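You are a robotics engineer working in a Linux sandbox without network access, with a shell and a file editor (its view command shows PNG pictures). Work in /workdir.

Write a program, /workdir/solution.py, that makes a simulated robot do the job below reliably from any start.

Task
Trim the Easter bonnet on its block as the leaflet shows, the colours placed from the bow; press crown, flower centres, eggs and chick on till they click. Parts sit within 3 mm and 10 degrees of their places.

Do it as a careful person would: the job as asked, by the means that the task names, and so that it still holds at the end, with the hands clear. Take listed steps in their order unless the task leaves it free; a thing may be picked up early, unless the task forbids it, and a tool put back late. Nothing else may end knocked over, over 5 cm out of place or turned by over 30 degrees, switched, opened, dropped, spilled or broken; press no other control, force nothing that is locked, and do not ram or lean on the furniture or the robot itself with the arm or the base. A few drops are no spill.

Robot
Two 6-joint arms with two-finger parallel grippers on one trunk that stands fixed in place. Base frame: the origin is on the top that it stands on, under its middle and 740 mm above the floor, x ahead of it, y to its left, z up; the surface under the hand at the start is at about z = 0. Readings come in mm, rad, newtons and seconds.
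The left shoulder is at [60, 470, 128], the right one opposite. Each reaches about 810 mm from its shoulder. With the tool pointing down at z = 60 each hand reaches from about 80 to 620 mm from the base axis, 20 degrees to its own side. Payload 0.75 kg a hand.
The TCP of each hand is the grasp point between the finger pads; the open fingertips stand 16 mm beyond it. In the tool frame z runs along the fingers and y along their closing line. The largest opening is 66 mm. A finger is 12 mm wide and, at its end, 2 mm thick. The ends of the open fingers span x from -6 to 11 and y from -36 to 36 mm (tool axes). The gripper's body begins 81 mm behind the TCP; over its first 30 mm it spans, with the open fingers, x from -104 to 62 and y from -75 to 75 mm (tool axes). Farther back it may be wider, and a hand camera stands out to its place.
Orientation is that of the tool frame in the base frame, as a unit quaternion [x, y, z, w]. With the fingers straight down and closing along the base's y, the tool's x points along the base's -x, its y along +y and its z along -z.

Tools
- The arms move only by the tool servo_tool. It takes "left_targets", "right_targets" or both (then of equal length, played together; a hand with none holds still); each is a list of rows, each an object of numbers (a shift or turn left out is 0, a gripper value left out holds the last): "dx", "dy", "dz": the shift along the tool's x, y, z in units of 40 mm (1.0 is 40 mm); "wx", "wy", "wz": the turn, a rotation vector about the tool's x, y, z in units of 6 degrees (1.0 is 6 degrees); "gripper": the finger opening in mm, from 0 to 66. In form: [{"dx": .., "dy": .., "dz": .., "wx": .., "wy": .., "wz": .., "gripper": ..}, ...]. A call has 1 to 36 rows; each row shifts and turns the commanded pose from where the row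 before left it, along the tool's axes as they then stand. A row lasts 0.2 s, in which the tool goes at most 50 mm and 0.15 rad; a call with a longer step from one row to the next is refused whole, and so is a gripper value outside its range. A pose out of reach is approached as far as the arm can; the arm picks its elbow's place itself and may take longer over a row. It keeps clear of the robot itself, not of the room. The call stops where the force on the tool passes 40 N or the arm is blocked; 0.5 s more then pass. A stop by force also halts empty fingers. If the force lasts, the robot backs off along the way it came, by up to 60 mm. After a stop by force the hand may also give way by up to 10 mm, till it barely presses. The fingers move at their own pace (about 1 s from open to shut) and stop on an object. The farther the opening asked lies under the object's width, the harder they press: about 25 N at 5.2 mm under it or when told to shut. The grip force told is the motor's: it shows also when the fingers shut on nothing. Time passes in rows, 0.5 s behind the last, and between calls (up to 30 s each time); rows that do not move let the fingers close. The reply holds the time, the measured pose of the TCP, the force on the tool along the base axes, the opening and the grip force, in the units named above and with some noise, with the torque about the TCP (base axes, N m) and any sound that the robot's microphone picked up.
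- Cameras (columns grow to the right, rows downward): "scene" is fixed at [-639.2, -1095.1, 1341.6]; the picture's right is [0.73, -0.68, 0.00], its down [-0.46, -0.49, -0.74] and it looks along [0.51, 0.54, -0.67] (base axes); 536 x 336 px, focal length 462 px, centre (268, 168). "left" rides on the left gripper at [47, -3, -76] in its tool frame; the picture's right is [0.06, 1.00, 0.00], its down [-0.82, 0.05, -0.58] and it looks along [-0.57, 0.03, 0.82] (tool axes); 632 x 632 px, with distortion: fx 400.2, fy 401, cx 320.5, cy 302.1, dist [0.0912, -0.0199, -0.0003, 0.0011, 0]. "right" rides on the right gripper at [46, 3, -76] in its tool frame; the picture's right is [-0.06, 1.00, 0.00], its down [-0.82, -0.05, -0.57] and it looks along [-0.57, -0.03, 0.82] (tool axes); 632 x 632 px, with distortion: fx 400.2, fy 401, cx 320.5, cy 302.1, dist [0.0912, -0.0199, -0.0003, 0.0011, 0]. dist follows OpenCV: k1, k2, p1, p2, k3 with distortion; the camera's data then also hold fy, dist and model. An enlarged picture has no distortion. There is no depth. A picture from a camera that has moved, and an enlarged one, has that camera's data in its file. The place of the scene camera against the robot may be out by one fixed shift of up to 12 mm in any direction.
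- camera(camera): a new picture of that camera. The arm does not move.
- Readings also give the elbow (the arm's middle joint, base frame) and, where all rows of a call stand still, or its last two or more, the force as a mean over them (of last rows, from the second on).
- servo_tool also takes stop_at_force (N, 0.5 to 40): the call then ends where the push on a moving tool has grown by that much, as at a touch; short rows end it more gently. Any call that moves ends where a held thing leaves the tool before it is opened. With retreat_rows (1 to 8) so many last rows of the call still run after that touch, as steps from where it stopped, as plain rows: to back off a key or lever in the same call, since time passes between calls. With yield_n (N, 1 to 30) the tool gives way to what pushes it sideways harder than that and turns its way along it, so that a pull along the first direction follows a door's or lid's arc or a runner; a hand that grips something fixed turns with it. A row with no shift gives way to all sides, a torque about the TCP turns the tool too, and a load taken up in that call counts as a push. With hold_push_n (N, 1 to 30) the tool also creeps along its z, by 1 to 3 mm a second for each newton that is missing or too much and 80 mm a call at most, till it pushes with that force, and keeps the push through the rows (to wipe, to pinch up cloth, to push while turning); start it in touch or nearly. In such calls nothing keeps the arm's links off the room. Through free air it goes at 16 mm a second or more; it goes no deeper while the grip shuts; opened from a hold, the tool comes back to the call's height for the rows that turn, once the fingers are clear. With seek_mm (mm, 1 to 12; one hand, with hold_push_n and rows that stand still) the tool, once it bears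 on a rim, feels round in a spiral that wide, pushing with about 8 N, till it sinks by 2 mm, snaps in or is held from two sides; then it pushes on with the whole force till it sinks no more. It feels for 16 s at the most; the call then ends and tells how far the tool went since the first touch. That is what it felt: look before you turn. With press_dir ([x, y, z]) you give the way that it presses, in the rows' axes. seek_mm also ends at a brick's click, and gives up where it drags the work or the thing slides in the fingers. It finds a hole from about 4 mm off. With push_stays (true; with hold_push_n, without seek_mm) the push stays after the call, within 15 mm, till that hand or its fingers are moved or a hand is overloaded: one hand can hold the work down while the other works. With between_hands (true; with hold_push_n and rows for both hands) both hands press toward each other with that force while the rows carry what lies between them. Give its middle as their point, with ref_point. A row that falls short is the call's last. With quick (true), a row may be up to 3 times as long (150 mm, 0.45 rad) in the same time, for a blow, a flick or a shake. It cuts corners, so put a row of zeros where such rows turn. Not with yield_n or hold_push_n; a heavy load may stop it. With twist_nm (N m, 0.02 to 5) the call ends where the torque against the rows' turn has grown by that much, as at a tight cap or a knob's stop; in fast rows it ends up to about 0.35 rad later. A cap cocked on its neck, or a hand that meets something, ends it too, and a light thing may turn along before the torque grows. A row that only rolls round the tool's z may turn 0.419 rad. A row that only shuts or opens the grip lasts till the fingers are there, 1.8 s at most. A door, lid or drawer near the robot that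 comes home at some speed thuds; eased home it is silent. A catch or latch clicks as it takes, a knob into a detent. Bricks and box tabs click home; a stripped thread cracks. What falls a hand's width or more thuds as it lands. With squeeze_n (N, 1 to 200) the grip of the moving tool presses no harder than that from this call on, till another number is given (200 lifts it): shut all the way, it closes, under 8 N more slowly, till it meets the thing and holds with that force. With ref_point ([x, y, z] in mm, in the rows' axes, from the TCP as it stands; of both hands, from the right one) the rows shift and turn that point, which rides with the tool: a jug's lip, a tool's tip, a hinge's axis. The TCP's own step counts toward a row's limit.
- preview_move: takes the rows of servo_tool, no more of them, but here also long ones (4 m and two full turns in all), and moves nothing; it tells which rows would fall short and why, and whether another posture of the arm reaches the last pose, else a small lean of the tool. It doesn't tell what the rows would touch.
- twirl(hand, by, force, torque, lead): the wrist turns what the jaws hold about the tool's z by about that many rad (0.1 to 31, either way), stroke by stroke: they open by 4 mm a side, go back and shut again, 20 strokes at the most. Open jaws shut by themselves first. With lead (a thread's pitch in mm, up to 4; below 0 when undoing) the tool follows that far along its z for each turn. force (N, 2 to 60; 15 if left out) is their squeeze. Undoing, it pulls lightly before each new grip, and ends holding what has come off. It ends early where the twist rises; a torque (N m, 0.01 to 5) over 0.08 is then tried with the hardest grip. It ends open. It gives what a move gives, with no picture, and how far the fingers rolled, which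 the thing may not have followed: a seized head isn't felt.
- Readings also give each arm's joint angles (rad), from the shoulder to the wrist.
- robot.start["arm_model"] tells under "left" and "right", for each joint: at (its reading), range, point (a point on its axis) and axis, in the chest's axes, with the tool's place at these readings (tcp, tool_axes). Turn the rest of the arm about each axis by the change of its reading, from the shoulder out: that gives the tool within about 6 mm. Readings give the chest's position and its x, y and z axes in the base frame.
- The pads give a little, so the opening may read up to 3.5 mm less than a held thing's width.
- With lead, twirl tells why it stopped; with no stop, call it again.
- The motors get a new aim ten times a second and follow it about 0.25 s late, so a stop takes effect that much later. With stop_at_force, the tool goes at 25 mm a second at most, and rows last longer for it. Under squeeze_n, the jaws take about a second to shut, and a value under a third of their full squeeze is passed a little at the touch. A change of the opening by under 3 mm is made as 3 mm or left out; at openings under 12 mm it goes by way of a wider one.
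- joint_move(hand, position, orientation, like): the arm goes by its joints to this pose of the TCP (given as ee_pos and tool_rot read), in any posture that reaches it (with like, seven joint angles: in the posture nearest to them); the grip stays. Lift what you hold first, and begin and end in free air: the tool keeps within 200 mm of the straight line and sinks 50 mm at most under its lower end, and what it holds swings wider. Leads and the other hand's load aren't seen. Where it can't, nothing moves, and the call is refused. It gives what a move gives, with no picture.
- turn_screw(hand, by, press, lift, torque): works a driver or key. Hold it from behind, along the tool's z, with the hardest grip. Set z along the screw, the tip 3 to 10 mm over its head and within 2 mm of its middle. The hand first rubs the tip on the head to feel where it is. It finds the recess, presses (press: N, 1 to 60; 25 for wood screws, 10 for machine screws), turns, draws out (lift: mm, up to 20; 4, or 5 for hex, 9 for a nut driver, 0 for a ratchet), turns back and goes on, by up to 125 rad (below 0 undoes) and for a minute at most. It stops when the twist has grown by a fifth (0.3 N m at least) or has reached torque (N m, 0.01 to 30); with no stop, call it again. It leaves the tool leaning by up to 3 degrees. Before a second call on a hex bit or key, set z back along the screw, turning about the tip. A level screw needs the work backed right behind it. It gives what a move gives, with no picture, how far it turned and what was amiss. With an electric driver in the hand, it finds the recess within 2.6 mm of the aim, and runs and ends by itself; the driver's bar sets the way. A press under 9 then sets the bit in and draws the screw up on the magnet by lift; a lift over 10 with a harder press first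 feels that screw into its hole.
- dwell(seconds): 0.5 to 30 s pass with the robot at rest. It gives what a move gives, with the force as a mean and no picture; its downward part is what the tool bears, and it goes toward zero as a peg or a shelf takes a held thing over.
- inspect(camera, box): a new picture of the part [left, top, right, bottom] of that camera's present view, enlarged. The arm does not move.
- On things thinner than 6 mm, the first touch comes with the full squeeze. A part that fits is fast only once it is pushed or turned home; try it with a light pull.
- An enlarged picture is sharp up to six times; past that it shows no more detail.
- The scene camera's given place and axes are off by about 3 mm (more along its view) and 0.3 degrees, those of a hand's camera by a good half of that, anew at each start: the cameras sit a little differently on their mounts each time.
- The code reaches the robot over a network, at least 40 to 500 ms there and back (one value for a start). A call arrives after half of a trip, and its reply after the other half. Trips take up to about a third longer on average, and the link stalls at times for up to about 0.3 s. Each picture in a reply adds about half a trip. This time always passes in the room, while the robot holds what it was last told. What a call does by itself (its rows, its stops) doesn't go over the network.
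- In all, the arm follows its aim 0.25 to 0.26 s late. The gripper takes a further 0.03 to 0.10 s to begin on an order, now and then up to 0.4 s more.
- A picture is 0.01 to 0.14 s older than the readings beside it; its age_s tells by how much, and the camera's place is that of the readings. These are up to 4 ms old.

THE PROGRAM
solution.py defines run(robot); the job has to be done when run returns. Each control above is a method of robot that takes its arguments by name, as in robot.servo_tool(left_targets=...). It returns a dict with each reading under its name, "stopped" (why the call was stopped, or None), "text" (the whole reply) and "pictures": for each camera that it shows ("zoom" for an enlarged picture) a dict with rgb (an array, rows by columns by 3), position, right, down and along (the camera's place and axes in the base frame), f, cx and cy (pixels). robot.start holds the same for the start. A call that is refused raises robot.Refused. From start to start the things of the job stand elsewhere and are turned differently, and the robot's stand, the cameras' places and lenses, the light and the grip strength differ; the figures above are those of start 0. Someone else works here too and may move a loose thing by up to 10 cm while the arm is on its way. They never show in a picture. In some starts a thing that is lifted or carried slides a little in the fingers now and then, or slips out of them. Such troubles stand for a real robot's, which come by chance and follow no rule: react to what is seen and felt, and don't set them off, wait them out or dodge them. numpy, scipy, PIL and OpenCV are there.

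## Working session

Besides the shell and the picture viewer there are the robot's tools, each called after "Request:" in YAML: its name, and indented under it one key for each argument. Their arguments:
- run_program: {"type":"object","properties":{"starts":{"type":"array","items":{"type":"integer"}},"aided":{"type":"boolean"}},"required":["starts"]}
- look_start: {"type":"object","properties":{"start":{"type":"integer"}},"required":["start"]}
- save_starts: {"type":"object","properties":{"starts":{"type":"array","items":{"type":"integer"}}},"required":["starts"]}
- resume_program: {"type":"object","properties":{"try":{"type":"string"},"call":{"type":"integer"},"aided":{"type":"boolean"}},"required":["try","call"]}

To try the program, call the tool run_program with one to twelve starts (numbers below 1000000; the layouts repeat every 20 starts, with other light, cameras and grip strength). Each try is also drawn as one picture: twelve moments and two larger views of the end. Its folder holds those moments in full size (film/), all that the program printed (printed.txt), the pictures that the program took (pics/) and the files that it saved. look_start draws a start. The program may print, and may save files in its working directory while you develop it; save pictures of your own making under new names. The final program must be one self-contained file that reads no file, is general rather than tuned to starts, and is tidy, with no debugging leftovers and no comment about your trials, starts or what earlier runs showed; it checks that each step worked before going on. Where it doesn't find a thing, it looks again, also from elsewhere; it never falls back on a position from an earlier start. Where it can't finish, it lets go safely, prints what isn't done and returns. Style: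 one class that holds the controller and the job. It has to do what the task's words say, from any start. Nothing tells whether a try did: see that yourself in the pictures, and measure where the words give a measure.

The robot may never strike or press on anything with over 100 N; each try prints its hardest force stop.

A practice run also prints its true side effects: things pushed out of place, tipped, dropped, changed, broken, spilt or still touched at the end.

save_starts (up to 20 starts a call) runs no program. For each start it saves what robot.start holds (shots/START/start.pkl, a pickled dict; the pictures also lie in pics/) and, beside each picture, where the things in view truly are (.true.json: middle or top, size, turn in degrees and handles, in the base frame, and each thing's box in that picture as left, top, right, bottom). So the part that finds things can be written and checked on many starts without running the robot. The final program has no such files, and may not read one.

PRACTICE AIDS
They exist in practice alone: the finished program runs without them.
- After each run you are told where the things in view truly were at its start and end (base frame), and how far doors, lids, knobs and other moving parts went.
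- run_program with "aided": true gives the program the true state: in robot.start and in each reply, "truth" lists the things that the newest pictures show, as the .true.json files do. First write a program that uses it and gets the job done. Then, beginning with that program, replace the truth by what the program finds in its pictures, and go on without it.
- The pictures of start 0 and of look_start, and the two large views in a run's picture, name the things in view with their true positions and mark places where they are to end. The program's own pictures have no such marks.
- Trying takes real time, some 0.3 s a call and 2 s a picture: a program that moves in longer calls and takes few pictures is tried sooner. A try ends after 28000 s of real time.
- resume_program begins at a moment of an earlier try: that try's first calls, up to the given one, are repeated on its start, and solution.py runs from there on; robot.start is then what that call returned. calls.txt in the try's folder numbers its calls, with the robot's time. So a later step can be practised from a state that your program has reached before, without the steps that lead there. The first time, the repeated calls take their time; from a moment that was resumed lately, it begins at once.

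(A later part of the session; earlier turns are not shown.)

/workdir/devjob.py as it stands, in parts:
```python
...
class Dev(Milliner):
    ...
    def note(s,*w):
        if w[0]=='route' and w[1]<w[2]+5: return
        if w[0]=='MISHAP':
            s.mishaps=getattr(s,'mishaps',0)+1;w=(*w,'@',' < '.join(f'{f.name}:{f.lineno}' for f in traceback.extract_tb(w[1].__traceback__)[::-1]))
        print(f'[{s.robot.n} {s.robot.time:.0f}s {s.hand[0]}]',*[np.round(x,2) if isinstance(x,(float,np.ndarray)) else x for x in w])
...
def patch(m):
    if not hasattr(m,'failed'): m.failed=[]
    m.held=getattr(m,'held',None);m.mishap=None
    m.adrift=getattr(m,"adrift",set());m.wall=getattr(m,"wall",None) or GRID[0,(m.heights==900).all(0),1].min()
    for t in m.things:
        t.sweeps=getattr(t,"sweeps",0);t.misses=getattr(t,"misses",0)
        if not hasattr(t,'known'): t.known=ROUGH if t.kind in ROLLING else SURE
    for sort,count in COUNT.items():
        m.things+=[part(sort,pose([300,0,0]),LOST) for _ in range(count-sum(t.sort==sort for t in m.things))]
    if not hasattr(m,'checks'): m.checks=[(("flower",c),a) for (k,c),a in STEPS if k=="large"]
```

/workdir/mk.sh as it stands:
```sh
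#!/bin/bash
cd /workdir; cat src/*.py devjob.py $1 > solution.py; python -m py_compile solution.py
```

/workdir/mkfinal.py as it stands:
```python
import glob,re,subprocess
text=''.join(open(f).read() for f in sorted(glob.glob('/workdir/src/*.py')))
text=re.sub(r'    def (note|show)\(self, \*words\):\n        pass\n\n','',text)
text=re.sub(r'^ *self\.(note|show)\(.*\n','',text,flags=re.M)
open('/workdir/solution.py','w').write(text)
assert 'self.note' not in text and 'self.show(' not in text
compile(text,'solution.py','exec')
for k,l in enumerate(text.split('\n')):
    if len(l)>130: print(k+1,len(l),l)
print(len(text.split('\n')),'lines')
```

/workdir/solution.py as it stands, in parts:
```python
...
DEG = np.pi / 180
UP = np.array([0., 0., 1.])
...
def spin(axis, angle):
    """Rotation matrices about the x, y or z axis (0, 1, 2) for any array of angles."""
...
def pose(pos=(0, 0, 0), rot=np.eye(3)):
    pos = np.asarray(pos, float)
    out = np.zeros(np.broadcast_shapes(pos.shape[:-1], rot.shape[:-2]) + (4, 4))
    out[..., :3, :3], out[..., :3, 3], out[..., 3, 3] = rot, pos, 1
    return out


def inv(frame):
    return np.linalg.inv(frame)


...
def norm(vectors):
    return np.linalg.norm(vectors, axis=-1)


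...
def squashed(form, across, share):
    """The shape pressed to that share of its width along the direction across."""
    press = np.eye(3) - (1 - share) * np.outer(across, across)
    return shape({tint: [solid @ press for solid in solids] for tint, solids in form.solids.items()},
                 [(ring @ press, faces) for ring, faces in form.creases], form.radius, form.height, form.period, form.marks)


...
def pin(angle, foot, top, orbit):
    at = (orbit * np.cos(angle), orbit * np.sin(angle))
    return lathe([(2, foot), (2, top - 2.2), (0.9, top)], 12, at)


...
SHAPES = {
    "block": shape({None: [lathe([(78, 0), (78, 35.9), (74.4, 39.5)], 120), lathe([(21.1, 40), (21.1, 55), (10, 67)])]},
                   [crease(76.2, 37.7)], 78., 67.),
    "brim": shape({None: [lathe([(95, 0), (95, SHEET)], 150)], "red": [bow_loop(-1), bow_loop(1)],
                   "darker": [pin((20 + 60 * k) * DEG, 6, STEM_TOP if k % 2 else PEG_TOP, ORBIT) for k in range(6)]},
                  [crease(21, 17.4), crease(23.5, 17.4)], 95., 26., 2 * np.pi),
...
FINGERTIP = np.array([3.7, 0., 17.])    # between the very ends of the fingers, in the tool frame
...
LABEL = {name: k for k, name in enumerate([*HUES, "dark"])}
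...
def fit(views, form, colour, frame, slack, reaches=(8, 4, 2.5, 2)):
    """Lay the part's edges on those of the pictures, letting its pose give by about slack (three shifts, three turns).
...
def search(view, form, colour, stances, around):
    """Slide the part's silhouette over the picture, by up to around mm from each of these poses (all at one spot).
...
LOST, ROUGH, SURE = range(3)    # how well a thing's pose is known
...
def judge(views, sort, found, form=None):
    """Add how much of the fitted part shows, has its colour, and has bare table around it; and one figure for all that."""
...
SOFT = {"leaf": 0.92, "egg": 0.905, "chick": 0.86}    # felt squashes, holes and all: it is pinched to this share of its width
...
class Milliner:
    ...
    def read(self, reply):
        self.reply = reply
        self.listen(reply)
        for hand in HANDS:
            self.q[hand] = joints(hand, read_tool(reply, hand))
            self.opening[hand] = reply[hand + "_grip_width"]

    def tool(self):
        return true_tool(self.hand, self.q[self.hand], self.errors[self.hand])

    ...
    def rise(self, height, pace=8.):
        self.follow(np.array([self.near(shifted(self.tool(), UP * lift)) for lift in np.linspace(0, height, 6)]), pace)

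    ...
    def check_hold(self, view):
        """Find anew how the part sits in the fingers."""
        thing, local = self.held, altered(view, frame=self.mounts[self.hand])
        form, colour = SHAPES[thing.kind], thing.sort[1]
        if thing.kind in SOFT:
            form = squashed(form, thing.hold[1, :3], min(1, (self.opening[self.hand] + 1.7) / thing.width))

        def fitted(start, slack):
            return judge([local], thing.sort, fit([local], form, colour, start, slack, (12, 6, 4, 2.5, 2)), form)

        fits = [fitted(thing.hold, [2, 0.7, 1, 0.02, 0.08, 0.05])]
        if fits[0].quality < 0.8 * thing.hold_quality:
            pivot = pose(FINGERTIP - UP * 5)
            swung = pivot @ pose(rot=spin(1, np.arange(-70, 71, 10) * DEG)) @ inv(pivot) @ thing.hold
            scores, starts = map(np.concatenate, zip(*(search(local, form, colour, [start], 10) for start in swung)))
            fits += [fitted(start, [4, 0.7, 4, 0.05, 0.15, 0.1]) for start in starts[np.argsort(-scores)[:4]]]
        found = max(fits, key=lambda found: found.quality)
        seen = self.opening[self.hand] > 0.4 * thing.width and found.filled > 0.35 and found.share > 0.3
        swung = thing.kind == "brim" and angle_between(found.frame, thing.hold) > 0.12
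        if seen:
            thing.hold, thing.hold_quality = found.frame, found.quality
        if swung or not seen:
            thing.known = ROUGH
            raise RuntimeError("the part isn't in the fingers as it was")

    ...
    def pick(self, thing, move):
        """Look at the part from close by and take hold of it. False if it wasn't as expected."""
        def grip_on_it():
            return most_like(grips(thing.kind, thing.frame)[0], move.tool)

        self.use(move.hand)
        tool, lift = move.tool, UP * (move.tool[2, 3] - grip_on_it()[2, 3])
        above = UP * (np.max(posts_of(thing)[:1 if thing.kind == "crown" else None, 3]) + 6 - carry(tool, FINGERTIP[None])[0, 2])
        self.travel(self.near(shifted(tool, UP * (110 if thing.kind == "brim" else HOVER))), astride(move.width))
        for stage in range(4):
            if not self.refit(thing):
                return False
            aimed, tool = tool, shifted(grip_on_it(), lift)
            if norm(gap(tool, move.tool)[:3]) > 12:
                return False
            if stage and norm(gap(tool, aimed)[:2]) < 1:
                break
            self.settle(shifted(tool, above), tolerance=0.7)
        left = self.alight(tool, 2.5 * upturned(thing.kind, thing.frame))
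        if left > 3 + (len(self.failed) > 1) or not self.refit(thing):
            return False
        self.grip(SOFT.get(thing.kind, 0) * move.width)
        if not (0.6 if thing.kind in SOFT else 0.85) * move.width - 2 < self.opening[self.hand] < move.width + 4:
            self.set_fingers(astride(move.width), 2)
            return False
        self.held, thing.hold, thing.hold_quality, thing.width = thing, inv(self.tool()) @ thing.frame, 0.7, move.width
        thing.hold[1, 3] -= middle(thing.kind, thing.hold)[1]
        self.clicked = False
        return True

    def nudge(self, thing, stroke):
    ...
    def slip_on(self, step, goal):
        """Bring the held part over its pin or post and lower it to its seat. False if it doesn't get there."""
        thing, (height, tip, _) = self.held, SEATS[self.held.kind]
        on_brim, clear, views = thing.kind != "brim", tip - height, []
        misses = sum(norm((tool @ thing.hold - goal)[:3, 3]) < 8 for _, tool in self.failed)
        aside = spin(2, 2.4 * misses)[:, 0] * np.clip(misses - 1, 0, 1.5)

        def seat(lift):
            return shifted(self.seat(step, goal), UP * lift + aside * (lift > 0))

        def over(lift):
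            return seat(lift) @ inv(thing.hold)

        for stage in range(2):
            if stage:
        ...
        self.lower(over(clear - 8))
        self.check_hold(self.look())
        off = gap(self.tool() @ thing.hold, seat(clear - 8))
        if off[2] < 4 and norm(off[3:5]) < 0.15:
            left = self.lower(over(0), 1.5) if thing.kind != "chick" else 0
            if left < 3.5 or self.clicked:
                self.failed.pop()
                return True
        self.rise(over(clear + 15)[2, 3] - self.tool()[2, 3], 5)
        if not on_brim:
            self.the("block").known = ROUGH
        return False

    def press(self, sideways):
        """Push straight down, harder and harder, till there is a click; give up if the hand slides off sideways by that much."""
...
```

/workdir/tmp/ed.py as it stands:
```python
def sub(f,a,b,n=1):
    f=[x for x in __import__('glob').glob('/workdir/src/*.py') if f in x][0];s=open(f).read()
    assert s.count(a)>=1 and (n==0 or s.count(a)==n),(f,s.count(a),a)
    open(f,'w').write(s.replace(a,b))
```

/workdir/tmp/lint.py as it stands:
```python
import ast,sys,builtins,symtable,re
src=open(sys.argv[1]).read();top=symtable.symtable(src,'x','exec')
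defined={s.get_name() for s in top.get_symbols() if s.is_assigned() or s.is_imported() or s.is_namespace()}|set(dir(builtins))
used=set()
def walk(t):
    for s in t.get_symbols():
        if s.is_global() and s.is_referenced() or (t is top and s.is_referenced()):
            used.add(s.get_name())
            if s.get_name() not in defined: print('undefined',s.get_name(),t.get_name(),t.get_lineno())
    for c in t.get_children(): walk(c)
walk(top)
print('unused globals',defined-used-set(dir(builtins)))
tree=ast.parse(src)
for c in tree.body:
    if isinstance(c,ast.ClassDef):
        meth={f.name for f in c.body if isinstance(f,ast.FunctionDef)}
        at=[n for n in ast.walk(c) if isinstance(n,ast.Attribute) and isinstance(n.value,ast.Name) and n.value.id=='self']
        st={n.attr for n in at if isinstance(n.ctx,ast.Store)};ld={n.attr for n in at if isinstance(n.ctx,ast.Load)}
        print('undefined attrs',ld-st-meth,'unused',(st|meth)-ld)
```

```bash
cd /workdir && cat src/35_detect.py && cat src/20_shapes.py && diff -r old/src_j src
```

```text
# ---------------------------------------------------------------- finding things

COUNT = {("block", "wood"): 1, ("brim", "straw"): 1, ("crown", "straw"): 1, ("band", "lilac"): 1, ("nest", "brown"): 1,
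         ("leaf", "green"): 3, ("large", "pink"): 1, ("large", "lilac"): 1, ("large", "purple"): 1,
         ("small", "purple"): 1, ("small", "white"): 1, ("small", "pink"): 1, ("centre", "gold"): 3,
         ("chick", "gold"): 1, ("egg", "blue"): 1, ("egg", "orange"): 1, ("egg", "lime"): 1}
ROLLING = ("egg", "centre", "chick")
WORK_AREA = (np.array([150., 100.]), 800.)     # its middle and radius
AHEAD = pose([300, 0, 0])       # where the search begins for a thing that was never seen
LOST, ROUGH, SURE = range(3)    # how well a thing's pose is known


def part(sort, frame, known):
    """A thing of the job: the leaflet's step that it is in place for, and how often it was searched for and missed."""
    return SimpleNamespace(sort=sort, kind=sort[0], frame=frame, known=known, step=None, sweeps=0, misses=0)


def middle(kind, frame):
    return frame[..., :3, 3] + frame[..., :3, 2] * SHAPES[kind].height / 2


def standing(place, yaw):
    return pose(place, spin(2, yaw))


def levels(kind, frame):
    """Heights of the points all over the part."""
    return carry(frame, np.vstack(SHAPES[kind].solids[None]))[..., 2]


def rested(kind, place, yaw, tip, twist=0.):
    """The part twisted, tipped toward the heading yaw, and set down with its middle over the place."""
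    rot = spin(2, yaw) @ spin(1, tip) @ spin(2, twist)
    frame = pose(place - rot[..., 2] * SHAPES[kind].height / 2, rot)
    return shifted(frame, UP * (place[2] - levels(kind, frame).min(-1))[..., None])


def stances(kind, place, tumbled):
    """The ways in which the part may rest at that place: as it is laid out, or after a fall."""
    period = SHAPES[kind].period if kind != "brim" else 0
    twists = np.arange(6) * period / 6 if period else np.zeros(1)
    frames = [*standing(place, twists), *(rested(kind, place, np.arange(16) * np.pi / 8, np.pi / 2) if kind in ROLLING else [])]
    if tumbled and kind != "block":
        frames += [] if kind in ("brim", "band") else [*rested(kind, place, twists, np.pi)]
        for tip in {"brim": (12, 24), "band": (12, 25, 45, 65, 90)}.get(kind, (25, 50, 75, 100, 130, 155)):
            frames += [*rested(kind, place, np.arange(12)[:, None] * np.pi / 6, tip * DEG, twists[::3]).reshape(-1, 4, 4)]
    return frames


def silhouette(view, form, frame):
    mask = np.zeros(view.label.shape, np.uint8)
    for points in (carry(frame, solid) for solid in form.solids[None]):
        ahead = points[(points - view.frame[:3, 3]) @ view.frame[:3, 2] > 10]
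        if len(ahead):
            hull = cv2.convexHull(np.float32(np.clip(project(view, ahead), -4000, 4000)))
            cv2.fillConvexPoly(mask, np.int32(hull * 16), 1, shift=4)
    return mask


def hide(view, form, frame, margin=2):
    """Mark what this shape covers in the picture as not to be seen."""
    view.label[cv2.dilate(silhouette(view, form, frame), np.ones((2 * margin + 1,) * 2)) > 0] = LABEL["dark"]


def screens(other, thing, view):
    """Whether the other thing stands beside this one on the camera's side, or sits above it on the same pin."""
    if thing.step and other.step and thing.step[1] == other.step[1]:
        return other.frame[2, 3] > thing.frame[2, 3]
    place = middle(thing.kind, thing.frame)
    away, camera = (middle(other.kind, other.frame) - place)[:2], (view.frame[:3, 3] - place)[:2]
    return norm(away) > SHAPES[other.kind].radius and away @ camera > norm(away) * SHAPES[thing.kind].radius


def toward_bow(view, frame):
    """The brim's pose, turned to where the picture shows its red bow; None if it doesn't."""
    arcs = np.stack([circle(radius, 5, 360) for radius in range(80, 90, 2)])
    red = np.mean(labels_at(view, project(view, carry(frame, arcs))) == LABEL["red"], 0)
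    windows = np.array([np.roll(red, -k) for k in range(-9, 10)])
    best = windows.sum(0).argmax()
    if windows[:, best].sum() > 4:
        return frame @ pose(rot=spin(2, (best + np.average(range(-9, 10), weights=windows[:, best])) * DEG))


def toward_beak(view, frame):
    """The chick upright, turned about its head to where the picture shows its beak and eyes; and how clearly it does."""
    turned = pose(carry(frame, HEAD[None])[0], spin(2, np.arange(360) * DEG)) @ pose(-HEAD)
    head, beak, eyes = (np.log(colours_at(view, project(view, carry(turned, points))) + 8)
                        for points in (HEAD[None] + UP * 8, BEAK, EYES))
    red = beak - np.median(head, 0)
    front = np.sum(turned[:, :3, 0] * unit(view.frame[:3, 3] - carry(frame, HEAD[None])), 1)
    score = np.mean(red[..., 0] - red[..., 1], 1) + 0.2 * np.mean(np.median(head[..., 0]) - eyes[..., 0], 1)
    score = np.mean([np.roll(score, k) for k in range(-3, 4)], 0) * np.clip(1 + 3 * front, 0, 1)
    return turned[score.argmax()], score.max()


def belied(view, kind, frame):
    """Whether a flower centre, an egg or the nest shows the camera its other end: one end is darker in the middle."""
    along = unit(view.frame[:3, 3] - frame[:3, 3]) @ frame[:3, 2]
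    top = along > 0
    rings = [(8, 2 * top), (18.5, 3 + 8 * top)] if kind == "nest" else [(r, SHAPES[kind].height * top) for r in (1.2, 4.3)]
    inner, outer = np.median(colours_at(view, project(view, carry(frame, lathe(rings, 16).reshape(2, -1, 3))))[..., 0], 1)
    if kind == "nest":
        return abs(along) > 0.8 and (inner < 0.9 * outer) != top
    return abs(along) > {"centre": 0.4, "egg": 0.75}.get(kind, 1) and (inner < 0.75 * outer) == top


def trimmed(brim, things):
    """The shape of the brim with the flowers and eggs among these things on it, and with the pins that still show."""
    solids = {None: RIM.solids[None], "red": SHAPES["brim"].solids["red"], "darker": []}
    frames = [inv(brim.frame) @ thing.frame for thing in things]
    for thing, frame in zip(things, frames):
        if thing.kind in (*CUPS, "egg"):
            solids.setdefault(thing.sort[1], []).extend(carry(frame, solid) for solid in SHAPES[thing.kind].solids[None])
    capped = [frame[:2, 3] for thing, frame in zip(things, frames) if thing.kind in (*ROLLING, "small")]
    crowned = any(thing.kind == "crown" for thing in things)
    pins = SHAPES["brim"].solids["darker"] + [pin(0, 41, DECK + CROWN_PIN_TOP, 0)] * crowned
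    solids["darker"] = [solid for solid in pins if all(norm(solid[0, :2] - place) > 10 for place in capped)]
    return shape({tint: group for tint, group in solids.items() if group}, [], 95., 54.)


def brim_turn(views, form, frame):
    """How far the brim of that shape is turned from that pose, by where the pictures show the colours of all that is on it."""
    turns, score = np.arange(-45, 46) * DEG / 3, 0
    marks = {tint: np.vstack(solids) for tint, solids in form.solids.items() if tint not in (None, "darker", "red")}
    marks = {tint: points[::len(points) // 150] for tint, points in marks.items()}
    marks["red"] = np.array([[83.2 + x, y, 6] for x in (-2, 0, 2) for y in range(-9, 10, 2)])
    for place in (solid[:12, :2].mean(0) for solid in form.solids.get("darker", [])):
        colour = "green" if round((heading(place) / DEG - 20) / 60) % 2 else "brown"
        if norm(place) > 1:
            marks[colour] = np.vstack([*marks.get(colour, []), lathe([(1.2, z) for z in range(4, 18, 3)], 4, place)])
    for view in views:
        for colour, points in marks.items():
            labels = labels_at(view, project(view, carry(frame @ pose(rot=spin(2, turns)), points)))
            right, hidden = is_colour(labels, colour), labels == LABEL["dark"]
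            score = score + np.sum(right + hidden * right.sum() / (np.sum(~hidden) + 1), 1)
    return turns[np.argmax(np.convolve(np.pad(score, 2, "edge"), [1, 2, 3, 2, 1], "valid") - 300 * np.abs(turns))]


def judge(views, sort, found, form=None):
    """Add how much of the fitted part shows, has its colour, and has bare table around it; and one figure for all that."""
    form, labels, within, around = form or SHAPES[sort[0]], [], [], []
    for view in views:
        points, normals = outline(view, form.solids[None], found.frame)
        pixels = project(view, carry(found.frame, points))
        labels.append(view.label[silhouette(view, form, found.frame) > 0])
        within.append(labels_at(view, pixels - 3 * normals))
        around.append(labels_at(view, pixels + 4 * normals))
    labels, within, around = map(np.concatenate, (labels, within, around))
    found.sort, found.view = sort, views[0]
    found.shown = np.sum(within != LABEL["dark"]) / (len(within) + 1)
    found.filled = is_colour(labels, sort[1], True).sum() / (np.sum(labels != LABEL["dark"]) + 1)
    found.bare = np.sum(around == LABEL["table"]) / (np.sum(around != LABEL["dark"]) + 1)
    found.quality = found.share * found.filled
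    return found


def slack_of(kind, frame, tumbled=False):
    """How far the pose of a resting part is free to differ from the one assumed."""
    if tumbled and kind != "block":
        return np.r_[20, 20, 12, [0.15 if tilt(frame) > 0.1 or kind not in ("brim", "egg", "centre") else 0.025] * 2, 0.3]
    return np.r_[20, 20, 6 if kind in ROLLING else 1, [0.15 if tilt(frame) > 0.1 else 0.01] * 2, 0.3]


def propped(kind, frame):
    """Whether an egg or a flower centre would need something to lean on to stay in that pose."""
    on_end = tilt(frame) < 0.1 or kind == "centre" and tilt(frame) > np.pi - 0.1
    return kind in ("egg", "centre") and not on_end and abs(tilt(frame) - LYING[kind]) > 0.3


def examine(views, sort, place, around, doubt=0., tumbled=False):
    """The best fit of this sort of part within about around mm of the place. Doubt (0 to 1) is that in the camera's pose."""
    (kind, colour), form = sort, SHAPES[sort[0]]
    scores, frames = map(np.array, zip(*(search(view, form, colour, stances(kind, place, tumbled), around) for view in views)))
    places, misses = meeting(views, middle(kind, frames))
    scores, frames = scores.mean(0) - 0.02 * misses, shifted(frames[0], places - middle(kind, frames[0]))
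    scores, fits = scores - [0.06 * propped(kind, frame) for frame in frames], []
    for k in np.argsort(-scores)[:5 * len(views) if tumbled else 3 if kind in ROLLING else 1]:
        if scores[k] < max(0.4 if tumbled else 0.45, scores.max() - 0.12):
            break
        slack = slack_of(kind, frames[k], tumbled) + doubt * np.array([0, 0, 30, 0.08, 0.08, 0])
        size = form.radius * views[0].focal[0] / norm(frames[k, :3, 3] - views[0].frame[:3, 3])
        coarse = [size * 0.3 * doubt + 8, size * 0.15 * doubt + 8] if doubt > 0.5 else [4 + size / 6] * tumbled
        found = fit(views, form, colour, frames[k], slack, [*coarse, max(4, size / 8), 4, 2.5, 2])
        if kind == "brim" and (frame := toward_bow(views[0], found.frame)) is not None:
            found = fit(views, form, colour, frame, slack, (5, 3, 2, 2))
        judge(views, sort, found)
        found.quality += 0.5 * (scores[k] - scores.max())
        found.quality -= 0.15 * sum(belied(view, kind, found.frame) for view in views if len(views) > 1)
        fits.append(found)
    return max(fits, key=lambda found: found.quality - 0.12 * propped(kind, found.frame), default=None)


def spot(view, sorts, doubt=0., tumbled=False, bonnet=None):
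    """All parts of these sorts that the picture shows on the table, or on the bonnet if its place is given."""
    results, bare = [], cv2.integral(np.uint8(view.label == LABEL["table"]))
    for colour in dict.fromkeys(sort[1] for sort in sorts):
        mask = np.uint8(view.label == LABEL[colour] if colour == "lime" else is_colour(view.label, colour))
        for _ in range(3):
            mask = cv2.morphologyEx(cv2.morphologyEx(mask, cv2.MORPH_CLOSE, np.ones((3, 3))), cv2.MORPH_OPEN, np.ones((3, 3)))
            count, blobs, stats, centres = cv2.connectedComponentsWithStats(mask)
            for k in range(1, count):
                left, top = np.maximum(stats[k, :2] - stats[k, 2:4].max(), 0)
                right, bottom = np.minimum(stats[k, :2] + stats[k, 2:4] + stats[k, 2:4].max(), view.size)
                on_table = bare[bottom, right] - bare[top, right] - bare[bottom, left] + bare[top, left] > stats[k, 4] / 2
                fits = []
                for sort, level in ((sort, level) for sort in sorts for level in (0, BLOCK_TOP + 6)):
                    form = SHAPES[sort[0]]
                    place = at_height(view, centres[k], level + min(form.radius, form.height / 2))
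                    if sort[1] != colour or stats[k, 4] <= 30 or place is None or norm(place[:2] - WORK_AREA[0]) > WORK_AREA[1]:
                        continue
                    if not (bonnet is not None and norm((place - bonnet)[:2]) < 100 if level else on_table):
                        continue
                    distance = norm(place - view.frame[:3, 3])
                    fill = stats[k, 4] * (distance / view.focal[0]) ** 2 / (np.pi * form.radius ** 2)
                    if distance < 650 and view.frame[2, 3] > 0.45 * distance and 0.2 < fill < 5:
                        fits.append(examine([view], sort, np.r_[place[:2], level], form.radius * 1.2, doubt, tumbled))
                best = max(filter(None, fits), key=lambda found: found.quality, default=None)
                if best and best.quality > 0.35 and best.shown > 0.3:
                    results.append(best)
                    mask[cv2.dilate(silhouette(view, SHAPES[best.sort[0]], best.frame), np.ones((5, 5))) > 0] = 0
                else:
                    mask[blobs == k] = 0
    return results


def coloured(view, sort, frame, block=None):
    """The share of the part's silhouette that has its colour; None if less than half of it shows past the block."""
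    points = np.vstack(SHAPES[sort[0]].solids[None])[::7]
    points = carry(frame, points if sort[0] == "band" else points * 0.75 + np.array([0, 0, points[:, 2].mean()]) * 0.25)
    labels, sights = labels_at(view, project(view, points)), points - view.frame[:3, 3]
    clear = (labels != LABEL["dark"]) & (sights @ view.frame[:3, 2] > 20)
    if block is not None:
        clear &= norm((points + sights * (BLOCK_TOP - points[:, 2:]) / sights[:, 2:] - block.frame[:3, 3])[:, :2]) > 80
    return np.mean(is_colour(labels[clear], sort[1], True)) if clear.mean() > 0.5 else None


def apart(one, other):
    return norm(middle(one.sort[0], one.frame) - middle(other.sort[0], other.frame))


def clash(one, other):
    """Whether these two can't both be where they seem to be."""
    sizes = sorted(SHAPES[found.sort[0]].radius for found in (one, other))
    nested = (one.sort[0] in ROLLING) != (other.sort[0] in ROLLING) and one.sort[1] != other.sort[1]
    return apart(one, other) < 0.7 * sum(sizes) and not nested


def gather(sightings, views):
    """Merge what several pictures show into things, and keep the best attested ones."""
    groups, candidates, things = [], [], []
< truncated lines 251-255 >
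...  for group in groups:
        (kind, colour), shown = group[0].sort, [found.view for found in group[:5]]
        trials = [fit(shown, SHAPES[kind], colour, found.frame, slack_of(kind, found.frame), (5, 3, 2))
                  for found in group[:3 if kind in ROLLING else 1]]
        best = max(trials, key=lambda trial: trial.share)
        shares = [coloured(view, (kind, colour), best.frame, None if kind == "block" else block) for view in views]
        shares = [share for share in shares if share is not None]
        if shares and np.median(shares) > 0.5:
            score = np.mean(shares) * np.sqrt(len(group)) * np.mean([found.quality for found in group[:3]]) * best.share
            candidates.append((score, part((kind, colour), best.frame, ROUGH if kind in ROLLING else SURE)))
    for score, thing in sorted(candidates, key=lambda pair: -pair[0]):
        wanted = sum(other.sort == thing.sort for other in things) < COUNT[thing.sort]
        if wanted and score > 0.2 and not any(clash(thing, other) for other in things):
            things.append(thing)
    for sort, count in COUNT.items():
        things += [part(sort, AHEAD, LOST) for _ in range(count - sum(thing.sort == sort for thing in things))]
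    return things


# ---------------------------------------------------------------- calibration
# An arm's errors: six joint offsets, the sag of three joints, and nudges of its stand and of its hand.

ERROR_SPREAD = np.r_[0.02, 0.02, 0.02, 0.05, 0.04, 0.06, 0.002, 0.002, 0.01, [6.] * 3, [0.008] * 3, 0.3, 0.3, 0.5, [0.004] * 3]


def gravity(hand, q):
    """Roughly the torque of the arm's weight on each joint, in N m."""
    tool, axes, points = links(hand, q)
    loads = [(7.8, 2, points[..., 1, :] * 0.35 + points[..., 2, :] * 0.65),
             (7.4, 3, points[..., 2, :] * 0.45 + points[..., 3, :] * 0.55),
             (8.8, 5, points[..., 3, :] + 80 * tool[..., :3, 2])]
    torque = np.zeros(q.shape)
    for weight, bearers, centre in loads:
        moment = np.cross(centre[..., None, :] - points, [0, 0, -weight / 1000])
        torque[..., :bearers] += np.sum(moment * axes, -1)[..., :bearers]
    return torque


def joint_error(hand, q, errors):
    return errors[:6] + gravity(hand, q) * [0, errors[6], errors[7], errors[8], errors[8], 0]


def stand(hand, errors):
    return nudged(pose(SHOULDER[hand]), errors[9:15]) @ pose(-SHOULDER[hand])


def flange(errors):
    return nudged(pose(FINGERTIP), errors[15:]) @ pose(-FINGERTIP)


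def true_tool(hand, q, errors):
    return stand(hand, errors) @ links(hand, q + joint_error(hand, q, errors))[0] @ flange(errors)


def true_joints(hand, tool, errors):
    """The joint readings at which the TCP truly has that pose."""
    q = joints(hand, inv(stand(hand, errors)) @ tool @ inv(flange(errors)))
    return q - joint_error(hand, q, errors)


def mount_by_fingers(views, mount, opening):
    """The camera's pose on the tool, put right by where the fingers are in all of these pictures."""
    view = altered(views[0], frame=mount, rgb=np.uint16([np.median(rows, 0) for rows in zip(*(view.rgb for view in views))]))
    form, shifts = fingers(opening), np.array(list(product(range(-9, 10), repeat=3)))
    points, normals = (rows[::3] for rows in outline(view, form.solids[None], pose()))
    pixels = project(view, points + shifts[:, None])
    outer, inner = (np.minimum(colours_at(view, pixels + side * normals).mean(-1), 80) for side in (4, -4))
    starts = pose(shifts[np.argmax(np.sum(outer - inner, 1))] + np.outer(range(-1, 5), UP))
    fits = [fit([view], form, "dark", start, [3, 3, 3, 0.001, 0.001, 0.001], (6, 4, 3, 2)) for start in starts]
    return inv(max(fits, key=lambda found: found.share).frame) @ mount


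def calibrate(sightings, mounts, errors):
    """Both arms' errors, from fits of things that stand on the table and that several pictures show."""
    marks, index = [], []
    for found in sightings:
        near = [k for k, mark in enumerate(marks) if mark.sort == found.sort
                and (COUNT[mark.sort] == 1 or norm(mark.frame[:2, 3] - found.frame[:2, 3]) < 35)]
        index.append(near[0] if near else len(marks))
        marks += [] if near else [found]
    index = np.array(index)
    local = np.array([inv(found.view.frame) @ found.frame for found in sightings])
    q = np.array([found.view.q for found in sightings])
    left = np.array([found.view.hand == "left" for found in sightings])
    period = np.array([np.pi / 3 * (SHAPES[found.sort[0]].period == np.pi / 3) for found in sightings])
    roots = []
    for found, turns in zip(sightings, period):
        floor = np.diag(np.square([0.25, 0.25, 0.25, 0.002, 0.002, 0.005 if turns else 10.]))
        axes = np.kron(np.eye(2), found.view.frame[:3, :3])
        firm = axes.T @ found.information @ inv(np.eye(6) + floor @ found.information) @ axes
        values, vectors = np.linalg.eigh((firm + firm.T) / 2)
        roots.append(np.sqrt(np.maximum(values, 0))[:, None] * vectors.T)
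    roots, size = np.array(roots), len(ERROR_SPREAD)

    def residuals(x):
        cameras = np.zeros_like(local)
        for hand, mine, own in zip(HANDS, (left, ~left), x[:2 * size].reshape(2, -1) * ERROR_SPREAD):
            cameras[mine] = true_tool(hand, q[mine], own) @ mounts[hand]
        frames, mark = cameras @ local, x[2 * size:].reshape(-1, 3)[index]
        off = np.c_[frames[:, :2, 3] - mark[:, :2], frames[:, 2, 3], -frames[:, 1, 2], frames[:, 0, 2],
                    wrap(heading(frames[:, :3, 0]) - mark[:, 2] / 50, np.pi / 3) * (period > 0)]
        return (roots @ (off.reshape(-1, 2, 3) @ cameras[:, :3, :3]).reshape(-1, 6, 1))[..., 0]

    x = np.r_[np.concatenate([errors[hand] / ERROR_SPREAD for hand in HANDS]),
              np.ravel([[*mark.frame[:2, 3], 50 * heading(mark.frame[:3, 0])] for mark in marks])]
    prior = np.r_[np.ones(2 * size), np.zeros(3 * len(marks))]
    for width in (100, 30, 10, 5, 3, 3, 3, 3):
        now = residuals(x)
        weight = 1 / np.sqrt(1 + np.sum(now ** 2, 1, keepdims=True) / width ** 2)
        slope = np.array([((residuals(x + step) - now) * weight).ravel() for step in np.eye(len(x)) * 1e-4]) * 1e4
        x = x - np.linalg.solve(slope @ slope.T + np.diag(prior + 1e-4), slope @ (now * weight).ravel() + prior * x)
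    return dict(zip(HANDS, x[:2 * size].reshape(2, -1) * ERROR_SPREAD))


# ---------------------------------------------------------------- shapes of the parts
# Each part's frame has its origin in the middle of its underside and z along its bore.


def circle(radius, z, count=48, at=(0, 0)):
    angle = np.arange(count) * 2 * np.pi / count
    return np.c_[at[0] + radius * np.cos(angle), at[1] + radius * np.sin(angle), np.full(count, float(z))]


def lathe(profile, count=36, at=(0, 0)):
    return np.vstack([circle(radius, z, count, at) for radius, z in profile])


def ball(centre, radii):
    return lathe([(np.sin(a), np.cos(a)) for a in np.linspace(0.1, np.pi - 0.1, 12)], 24) * radii + centre


def crease(radius, z, facing=(0, 1)):
    """A circular edge, seen from the side that its face (outward, upward) is turned to."""
    return circle(radius, z), circle(*facing)


def shape(solids, creases, radius, height, period=0., marks=()):
    """Convex solids by colour (None is the part's own), sharp circles, and the turn that leaves the part alike."""
    return SimpleNamespace(solids=solids, creases=creases, radius=radius, height=height, period=period, marks=marks)


def squashed(form, across, share):
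    """The shape pressed to that share of its width along the direction across."""
    press = np.eye(3) - (1 - share) * np.outer(across, across)
    return shape({tint: [solid @ press for solid in solids] for tint, solids in form.solids.items()},
                 [(ring @ press, faces) for ring, faces in form.creases], form.radius, form.height, form.period, form.marks)


def cup(dish, root, slope, length, curl, widths, radius, height):
    """A disc with six petals; the first one points along x."""
    along, inward = np.array([np.cos(slope), 0, np.sin(slope)]), np.array([-np.sin(slope), 0, np.cos(slope)])
    stations = [0.1, 0.3, 0.45, 0.6, 0.72, 0.82, 0.9, 0.96, 1.]
    petal = np.array([[root, side * width, 0] + along * station * length + inward * (layer + curl * (side * width) ** 2)
                      for station, width in zip(stations, widths) for side in (-1, 0, 1) for layer in (0, 0.3)])
    solids = [petal @ spin(2, k * np.pi / 3).T for k in range(6)] + [lathe(dish)]
    return shape({None: solids}, [crease(2.65, FLOOR)], radius, height, np.pi / 3)


def tube(outer, inner, height):
    stave = np.array([[r * np.cos(a), r * np.sin(a), z] for r in (outer, inner) for a in (-0.11, 0, 0.11)
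                      for z in (0, height)])
    staves = [stave @ spin(2, k * np.pi / 15).T for k in range(30)]
    return shape({None: staves}, [crease(inner, height), crease(outer, height)], outer, height)


def pin(angle, foot, top, orbit):
    at = (orbit * np.cos(angle), orbit * np.sin(angle))
    return lathe([(2, foot), (2, top - 2.2), (0.9, top)], 12, at)


def bow_loop(side):
    return np.array([[83.2 + end * half, side * y, z]
                     for end in (-1, 1) for half, y in ((5.4, 10.6), (1.8, 0)) for z in (2, 6.8)])


BLOCK_TOP, SHEET, DECK, FLOOR, CROWN_TOP, ORBIT = 40.2, 2.4, 3., 1.8, 33.1, 66.
STEM_TOP, PEG_TOP, CROWN_PIN_TOP = 25., 19.7, 51.5
HEAD, EYES = np.array([1.9, 0, 31.1]), np.array([[10., -4.7, 34.2], [10., 4.7, 34.2]])
BEAK = np.array([[12., -1.2, 30.4], [12., 0, 30.4], [12., 1.2, 30.4], [13.2, -0.6, 30.2], [13.2, 0.6, 30.2], [14.2, 0, 30]])
SHAPES = {
    "block": shape({None: [lathe([(78, 0), (78, 35.9), (74.4, 39.5)], 120), lathe([(21.1, 40), (21.1, 55), (10, 67)])]},
                   [crease(76.2, 37.7)], 78., 67.),
    "brim": shape({None: [lathe([(95, 0), (95, SHEET)], 150)], "red": [bow_loop(-1), bow_loop(1)],
                   "darker": [pin((20 + 60 * k) * DEG, 6, STEM_TOP if k % 2 else PEG_TOP, ORBIT) for k in range(6)]},
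                  [crease(21, 17.4), crease(23.5, 17.4)], 95., 26., 2 * np.pi),
    "crown": shape({None: [lathe([(27.5, 0), (27.5, 25.4), (25.4, CROWN_TOP)], 60)], "darker": [pin(0, 35, CROWN_PIN_TOP, 0)]},
                   [crease(25.4, CROWN_TOP)], 27.5, 52.),
    "band": tube(31.1, 28.2, 13.1),
    "leaf": cup([(19.5, 0), (22.3, 4.5)], 18.9, 0.739, 15.1, -0.004, [11.4, 11, 10.3, 8.9, 7.4, 5.7, 3.9, 2.1, 0.6], 30., 12.),
    "large": cup([(13.5, 0), (17, 6)], 11.5, 0.842, 21.1, 0.004, [8.5, 9, 8.9, 10.3, 9.6, 8.3, 6.6, 4.5, 1.7], 25.5, 17.),
    "small": cup([(8.7, 0), (11, 6)], 8.2, 1.085, 17.9, 0.01, [5.3, 6.4, 5.8, 6.7, 6.2, 5.4, 4.3, 2.9, 1.1], 16.5, 17.),
    "centre": shape({None: [lathe([(6, 0), (7.3, 3.6), (7.8, 9.1), (8.1, 14.9), (7.9, 20.4), (6.6, 24)])]},
                    [crease(6.6, 24), crease(6, 0, (0, -1))], 8., 24.),
    "egg": shape({None: [lathe([(6.5, 0), (10, 3.4), (12.1, 8.1), (12.7, 13.6), (12.1, 18.7), (10.4, 23.8), (8.2, 28.2),
                                (5.5, 31.6), (0.2, 33.9)])]},
                 [crease(12.5, 13.5, (1, 0)), crease(12.5, 16, (1, 0)), crease(6.5, 0, (0, -1))], 12.7, 34.,
                 marks=[crease(12.5, 14.8, (1, 0))]),
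    "nest": shape({None: [lathe([(12, 0), (17.9, 2.5), (21.8, 5.6), (22.4, 8), (19.2, 12.5)])]},
                  [crease(2.7, 2.1), crease(16.8, 12.5)], 22.5, 13.),
    "chick": shape({None: [lathe([(8, 0), (11.3, 3.5), (13.2, 9), (13.9, 15), (11.7, 21), (7, 26)]), ball(HEAD, 9.4),
                           ball([0, 11.9, 14.5], [6.5, 2.2, 4.2]), ball([0, -11.9, 14.5], [6.5, 2.2, 4.2])]},
                   [crease(8, 0, (0, -1))], 13.5, 40., 2 * np.pi)}
RIM = shape({None: SHAPES["brim"].solids[None]}, [], 95., SHEET)
BLOCK_FACE = shape({None: [circle(77, 0)]}, [], 77., 0)
CROWN_HEAD = shape({None: [lathe([(27.5, 13.1), (27.5, 25.4), (25.4, CROWN_TOP)], 60)]}, [], 27.5, CROWN_TOP)
FINGERTIP = np.array([3.7, 0., 17.])    # between the very ends of the fingers, in the tool frame


def finger_section(back):
    """Corners of a finger's cross-section that far back from its end, with y counted from the end's inner face."""
    return np.array([[x, y, FINGERTIP[2] - back] for x in (-1.1 - 0.384 * back, 8.5 + 0.203 * back)
                     for y in (0.109 * back, 1.8 + 0.435 * back)])


def fingers(opening, backs=(0, 20, 40, 60)):
    finger = np.vstack([finger_section(back) for back in backs]) + [0, opening / 2, 0]
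    return shape({None: [finger, finger * [1, -1, 1]]}, [], 0, 0)


diff -r old/src_j/35_detect.py src/35_detect.py
97c97
<     """Whether a flower centre or the nest shows the camera its other end: one end of each is darker in the middle."""
---
>     """Whether a flower centre, an egg or the nest shows the camera its other end: one end is darker in the middle."""
100c100
<     rings = [(1.2, 24 * top), (4.3, 24 * top)] if kind == "centre" else [(8, 2 * top), (18.5, 3 + 8 * top)]
---
>     rings = [(8, 2 * top), (18.5, 3 + 8 * top)] if kind == "nest" else [(r, SHAPES[kind].height * top) for r in (1.2, 4.3)]
102,104c102,104
<     if kind == "centre":
<         return abs(along) > 0.4 and (inner < 0.75 * outer) == top
<     return kind == "nest" and abs(along) > 0.8 and (inner < 0.9 * outer) != top
---
>     if kind == "nest":
>         return abs(along) > 0.8 and (inner < 0.9 * outer) != top
>     return abs(along) > {"centre": 0.4, "egg": 0.75}.get(kind, 1) and (inner < 0.75 * outer) == top
160c160
<         return np.r_[20, 20, 12, [0.15 if tilt(frame) > 0.1 or kind != "brim" else 0.03] * 2, 0.3]
---
>         return np.r_[20, 20, 12, [0.15 if tilt(frame) > 0.1 or kind not in ("brim", "egg", "centre") else 0.025] * 2, 0.3]
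163a164,169
> def propped(kind, frame):
>     """Whether an egg or a flower centre would need something to lean on to stay in that pose."""
>     on_end = tilt(frame) < 0.1 or kind == "centre" and tilt(frame) > np.pi - 0.1
>     return kind in ("egg", "centre") and not on_end and abs(tilt(frame) - LYING[kind]) > 0.3
> 
> 
170c176
<     best = None
---
>     scores, fits = scores - [0.06 * propped(kind, frame) for frame in frames], []
176c182
<         coarse = [size * 0.3 * doubt + 8, size * 0.15 * doubt + 8] if doubt > 0.5 else [max(4, size / 6)] * tumbled
---
>         coarse = [size * 0.3 * doubt + 8, size * 0.15 * doubt + 8] if doubt > 0.5 else [4 + size / 6] * tumbled
183,185c189,190
<         if best is None or found.quality > best.quality:
<             best = found
<     return best
---
>         fits.append(found)
>     return max(fits, key=lambda found: found.quality - 0.12 * propped(kind, found.frame), default=None)
diff -r old/src_j/55_look.py src/55_look.py
10a11,13
>         if placed and thing.sort[1] == "blue":      # the rim of blue felt has the table's tint
>             rim = smooth(view.label == LABEL["blue"], (cv2.MORPH_DILATE, (5, 5))) & (view.label == LABEL["table"])
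>             view = altered(view, label=np.where(rim, np.uint8(LABEL["blue"]), view.label))
```

```bash
cd /workdir && grep -n "def altered" -A6 src/*.py && grep -n "def is_colour" -B12 -A12 src/30_vision.py && cat tmp/ed.py && sed -n 1,60p tmp/b7.py
```

```text
src/30_vision.py:59:def altered(view, **changes):
src/30_vision.py-60-    return SimpleNamespace(**{**vars(view), "label": view.label.copy(), **changes})
src/30_vision.py-61-
src/30_vision.py-62-
src/30_vision.py-63-def project(view, points):
src/30_vision.py-64-    local = (points - view.frame[:3, 3]) @ view.frame[:3, :3]
src/30_vision.py-65-    x, y = np.moveaxis(local[..., :2] / np.maximum(local[..., 2:], 1.), -1, 0)
81-    """The picture's colours at these rows of pixels."""
82-    return cv2.remap(view.rgb, *np.moveaxis(np.float32(pixels), -1, 0), cv2.INTER_LINEAR, None, cv2.BORDER_REPLICATE) / SHADES
83-
84-
85-def labels_at(view, pixels):
86-    """Colour labels at the pixels; what lies off the picture counts as dark, like the fingers."""
87-    index = np.rint(pixels).astype(int)
88-    inside = ((index >= 0) & (index < view.size)).all(-1)
89-    index = np.where(inside[..., None], index, 0)
90-    return np.where(inside, view.label[index[..., 1], index[..., 0]], LABEL["dark"])
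91-
92-
93:def is_colour(labels, colour, fringe=False):
94-    names = [colour, *AKIN.get(colour, []), *(FRINGE.get(colour, []) if fringe else [])]
95-    return np.isin(np.arange(len(LABEL)), [LABEL[name] for name in names])[labels]
96-
97-
98-def outline(view, solids, frame):
99-    """Points of the part, with their picture normals, along the outline that convex solids have together."""
100-    points, normals, pixels, polygons = [], [], [], []
101-    for solid in solids:
102-        flat = project(view, carry(frame, solid))
103-        hull = cv2.convexHull(flat.astype(np.float32), returnPoints=False)[:, 0]
104-        after = np.roll(hull, -1)
105-        side = flat[after] - flat[hull]
def sub(f,a,b,n=1):
    f=[x for x in __import__('glob').glob('/workdir/src/*.py') if f in x][0];s=open(f).read()
    assert s.count(a)>=1 and (n==0 or s.count(a)==n),(f,s.count(a),a)
    open(f,'w').write(s.replace(a,b))
exec(open('/workdir/tmp/bench.py').read())
part_=int(sys.argv[1]);count=0
def spill(v,form,sort,frame):
    p,n=outline(v,form.solids[None],frame);a=labels_at(v,project(v,carry(frame,p))+4*n)
    return is_colour(a,sort[1],True).sum()/((a!=LABEL['dark']).sum()+1)
for f in sorted(glob.glob('/workdir/runs/069_*/printed.txt')+glob.glob('/workdir/runs/072_*/printed.txt'))[part_::2]:
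    dr=os.path.dirname(f);run=dr.split('/')[-1];L=open(f).read().split('\n')
    if not glob.glob(dr+'/ck_*'): continue
    st=state(run)
    for i,l in enumerate(L):
        g=re.match(r'\s*\[(\d+) \d+s .\] searched',l)
        if not g: continue
        d=pickle.load(open(f'{dr}/v_{g[1]}.pkl','rb'));t=d['held']
        m=Off.__new__(Off);m.__dict__.update(st);p=d['pic'];p['rgb']=cv2.imdecode(d['png'],1);m.opening=d['opening'];m.hand=d['hand']
        if m.opening[m.hand]<.4*t.width: continue
        local=altered(m.place_view(m.view_of(m.hand,p)),frame=m.mounts[m.hand]);form=SHAPES[t.kind];colour=t.sort[1]
        if t.kind!='centre': continue
        local.label[local.label==LABEL['wood']]=LABEL['straw']
        if t.kind in SOFT: form=squashed(form,t.hold[1,:3],min(1,(m.opening[m.hand]+1.7)/t.width))
        fitted=lambda start,slack: judge([local],t.sort,fit([local],form,colour,start,slack,(12,6,4,2.5,2)),form)
        a=fitted(t.hold,[2,.7,1,.02,.08,.05]);pivot=pose(FINGERTIP-UP*5)
        swung=pivot@pose(rot=spin(1,np.arange(-70,71,10)*DEG))@inv(pivot)@t.hold
        scores,starts=map(np.concatenate,zip(*(search(local,form,colour,[s],10) for s in swung)))
        b=max((fitted(s,[4,.7,4,.05,.15,.1]) for s in starts[np.argsort(-scores)[:4]]),key=lambda f:f.quality)
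        mv=gap(b.frame,a.frame);count+=1
        if a.quality>.8*t.hold_quality or b.quality<=a.quality or (norm(mv[:3])<1.5 and norm(mv[3:])<.06): continue
        nx=next((x for x in L[i+2:i+14] if ' hold ' in x),None);nx=np.array(re.search(r'\[([^\[]*?)\] [\d.]+$',nx)[1].split(),float) if nx else np.zeros(6)*np.nan
        print(f'{t.kind:6s} {run[:3]+run[9:]:6s} {g[1]:>4s} q {a.quality:.2f} {b.quality:.2f} spill {spill(local,form,t.sort,a.frame):.2f} {spill(local,form,t.sort,b.frame):.2f} fill {a.filled:.2f} {b.filled:.2f} mv {mv[0]:.1f} {mv[2]:.1f} {mv[4]/DEG:.0f} next {nx[0]:.1f} {nx[2]:.1f} {nx[4]:.0f}',flush=True)
print(count,'searches')
```

```bash
cd /workdir && cat > tmp/e1.py <<'EOF'
exec(open('tmp/ed.py').read())
sub('55_','''        form, colour = SHAPES[thing.kind], thing.sort[1]
        if thing.kind in SOFT:
            form = squashed(form, thing.hold[1, :3], min(1, (self.opening[self.hand] + 1.7) / thing.width))

        def fitted(start, slack):
            return judge([local], thing.sort, fit([local], form, colour, start, slack, (12, 6, 4, 2.5, 2)), form)

        fits = [fitted(thing.hold, [2, 0.7, 1, 0.02, 0.08, 0.05])]
        if fits[0].quality < 0.8 * thing.hold_quality:
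            pivot = pose(FINGERTIP - UP * 5)
            swung = pivot @ pose(rot=spin(1, np.arange(-70, 71, 10) * DEG)) @ inv(pivot) @ thing.hold
            scores, starts = map(np.concatenate, zip(*(search(local, form, colour, [start], 10) for start in swung)))
            fits += [fitted(start, [4, 0.7, 4, 0.05, 0.15, 0.1]) for start in starts[np.argsort(-scores)[:4]]]
            self.note("searched")
        found = max(fits, key=lambda found: found.quality)
''','''        form, colour, pivot = SHAPES[thing.kind], thing.sort[1], pose(FINGERTIP - UP * 5)
        if thing.kind in SOFT:
            form = squashed(form, thing.hold[1, :3], min(1, (self.opening[self.hand] + 1.7) / thing.width))
        if thing.kind == "centre":      # its shaded rim has the colour of wood
            local.label[local.label == LABEL["wood"]] = LABEL["straw"]

        def turned(axis, angles):
            return pivot @ pose(rot=spin(axis, np.array(angles) * DEG)) @ inv(pivot) @ thing.hold

        def improved(found, starts, slack, margin=0.):
            fits = [fit([local], form, colour, start, slack, (12, 6, 4, 2.5, 2)) for start in starts]
            best = max((judge([local], thing.sort, other, form) for other in fits), key=lambda other: other.quality)
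            return best if found is None or best.quality > found.quality + margin else found

        found = improved(None, [thing.hold], [2, 0.7, 1, 0.02, 0.08, 0.05])
        if thing.kind in ("egg", "centre"):     # the fingers don't straighten a part that bulges
            found = improved(found, turned(0, [-11.5, 11.5]), [2, 2, 1, 0.08, 0.08, 0.05], 0.1)
        if found.quality < 0.8 * thing.hold_quality:
            searches = [search(local, form, colour, [start], 10) for start in turned(1, range(-70, 71, 10))]
            scores, starts = map(np.concatenate, zip(*searches))
            found = improved(found, starts[np.argsort(-scores)[:4]], [4, 0.7, 4, 0.05, 0.15, 0.1])
            self.note("searched")
''')
sub('35_','''    """A thing of the job: the leaflet's step that it is in place for, and how often it was searched for and missed."""
    return SimpleNamespace(sort=sort, kind=sort[0], frame=frame, known=known, step=None, sweeps=0, misses=0)''',
'''    """A thing of the job: the step that it is in place for; how often it was searched for, missed and kept off its pin."""
    return SimpleNamespace(sort=sort, kind=sort[0], frame=frame, known=known, step=None, sweeps=0, misses=0, balks=0)''')
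sub('65_','''        self.clicked = False
        return True
''','''        self.clicked, thing.balks = False, 0
        return True
''')
sub('65_','''        misses = sum(norm((tool @ thing.hold - goal)[:3, 3]) < 8 for _, tool in self.failed)
        aside = spin(2, 2.4 * misses)[:, 0] * np.clip(misses - 1, 0, 1.5)
''','''        aside = spin(2, 2.4 * len(self.failed))[:, 0] * np.clip(thing.balks - 1, 0, 1.5)
''')
sub('65_','''        self.rise(over(clear + 15)[2, 3] - self.tool()[2, 3], 5)
        if not on_brim:
''','''        self.rise(over(clear + 15)[2, 3] - self.tool()[2, 3], 5)
        thing.balks += 1
        if thing.balks >= 4:    # it has to be put down and taken anew
            thing.known = ROUGH
        if not on_brim:
''')
s=open('devjob.py').read()
s=s.replace('t.misses=getattr(t,"misses",0)','t.misses=getattr(t,"misses",0);t.balks=getattr(t,"balks",0)')
open('devjob.py','w').write(s)
EOF
python tmp/e1.py && python mkfinal.py && python tmp/lint.py solution.py; cat tmp/bench.py; ls exp; cat exp/full.py; cat mk.sh
```

```text
2146 lines
unused globals {'run'}
undefined attrs set() unused {'__init__', 'work'}
exec(open('/workdir/tmp/rp.py').read())
def cases(pattern,runs):
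    out=[]
    for f in sorted(sum((glob.glob(f'/workdir/runs/{r}/printed.txt') for r in runs),[])):
        d=os.path.dirname(f);vs=sorted(int(x.split('_')[-1][:-4]) for x in glob.glob(d+'/v_*.pkl'))
        for l in open(f):
            g=re.match(r'\s*\[(\d+) \d+s .\] inspect (\(.*?\)) (\S+) (\S+) (\S+) \[(.*?)\] (\d+)',l)
            if g and re.search(pattern,g[2]):
                n=int(g[1]);out.append(SimpleNamespace(dir=d,run=d.split('/')[-1],ns=[v for v in vs if v<=n][-2:],sort=eval(g[2]),q=float(g[5]),mid=np.array(g[6].split(),float),tilt=int(g[7])))
    return out
_st={}
def opened(c,isolate=True):
    if c.run not in _st: _st[c.run]=state(c.run)
    m=Off.__new__(Off);m.__dict__.update(_st[c.run]);m.opening=dict(m.opening);V=[]
    for n in c.ns:
        d=pickle.load(open(f'{c.dir}/v_{n}.pkl','rb'));p=d['pic'];p['rgb']=cv2.imdecode(d['png'],1);m.opening=d['opening'];m.things=d['things'];m.held=d['held'];m.hand=d['hand']
        t=min((t for t in m.things if t.sort==c.sort and not t.step),key=lambda t:norm(middle(t.kind,t.frame)-c.mid))
        v=m.place_view(m.view_of(d['hand'],p));V.append(m.isolate(v,t) if isolate else v)
    c.truth=d['truth']
    return m,t,V
def exam(t,V):
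    place=middle(t.kind,t.frame)
    return examine(V,t.sort,np.r_[place[:2],max(levels(t.kind,t.frame).min(),0)],28,tumbled=True)
def boxat(v,p,r=60):
    u=np.clip(project(v,p[None])[0].astype(int),r,632-r);return (u[0]-r,u[1]-r,u[0]+r,u[1]+r)
base.py
c1.py
e1.py
e10.py
e11.py
e12.py
e13.py
e14.py
e15.py
e16.py
e17.py
e18.py
e19.py
e2.py
e20.py
e21.py
e22.py
e23.py
e3.py
e4.py
e5.py
e6.py
e7.py
e8.py
e9.py
full.py
g1.py
g2.py
g3.py
h1.py
h2.py
h3.py
h4.py
k1.py
k2.py
k3.py
k4.py
r.py
sag.py
sv.py
vis.py
x.py
class Dev2(Dev):
    def survey(s):
        super().survey();s.save('survey')
        for t in s.things: print('THING',t.sort,middle(t.kind,t.frame).round(1),round(tilt(t.frame)/DEG),t.known)
def run(robot):
    t0=time.time();m=Dev2(robot);m.robot.cap=4300;end=''
    try:
        m.work();m.show(m.look())
    except Cap: end='CAP'
    except Exception: end=traceback.format_exc()[-600:];print(traceback.format_exc())
    print(' '*3100,'END',end,'undone',len(m.undone()),'mishaps',getattr(m,'mishaps',0),m.robot.n,'calls',round(m.robot.time),'s sim',round(time.time()-t0),'s real',round(time.process_time()),'s cpu')
#!/bin/bash
cd /workdir; cat src/*.py devjob.py $1 > solution.py; python -m py_compile solution.py
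```

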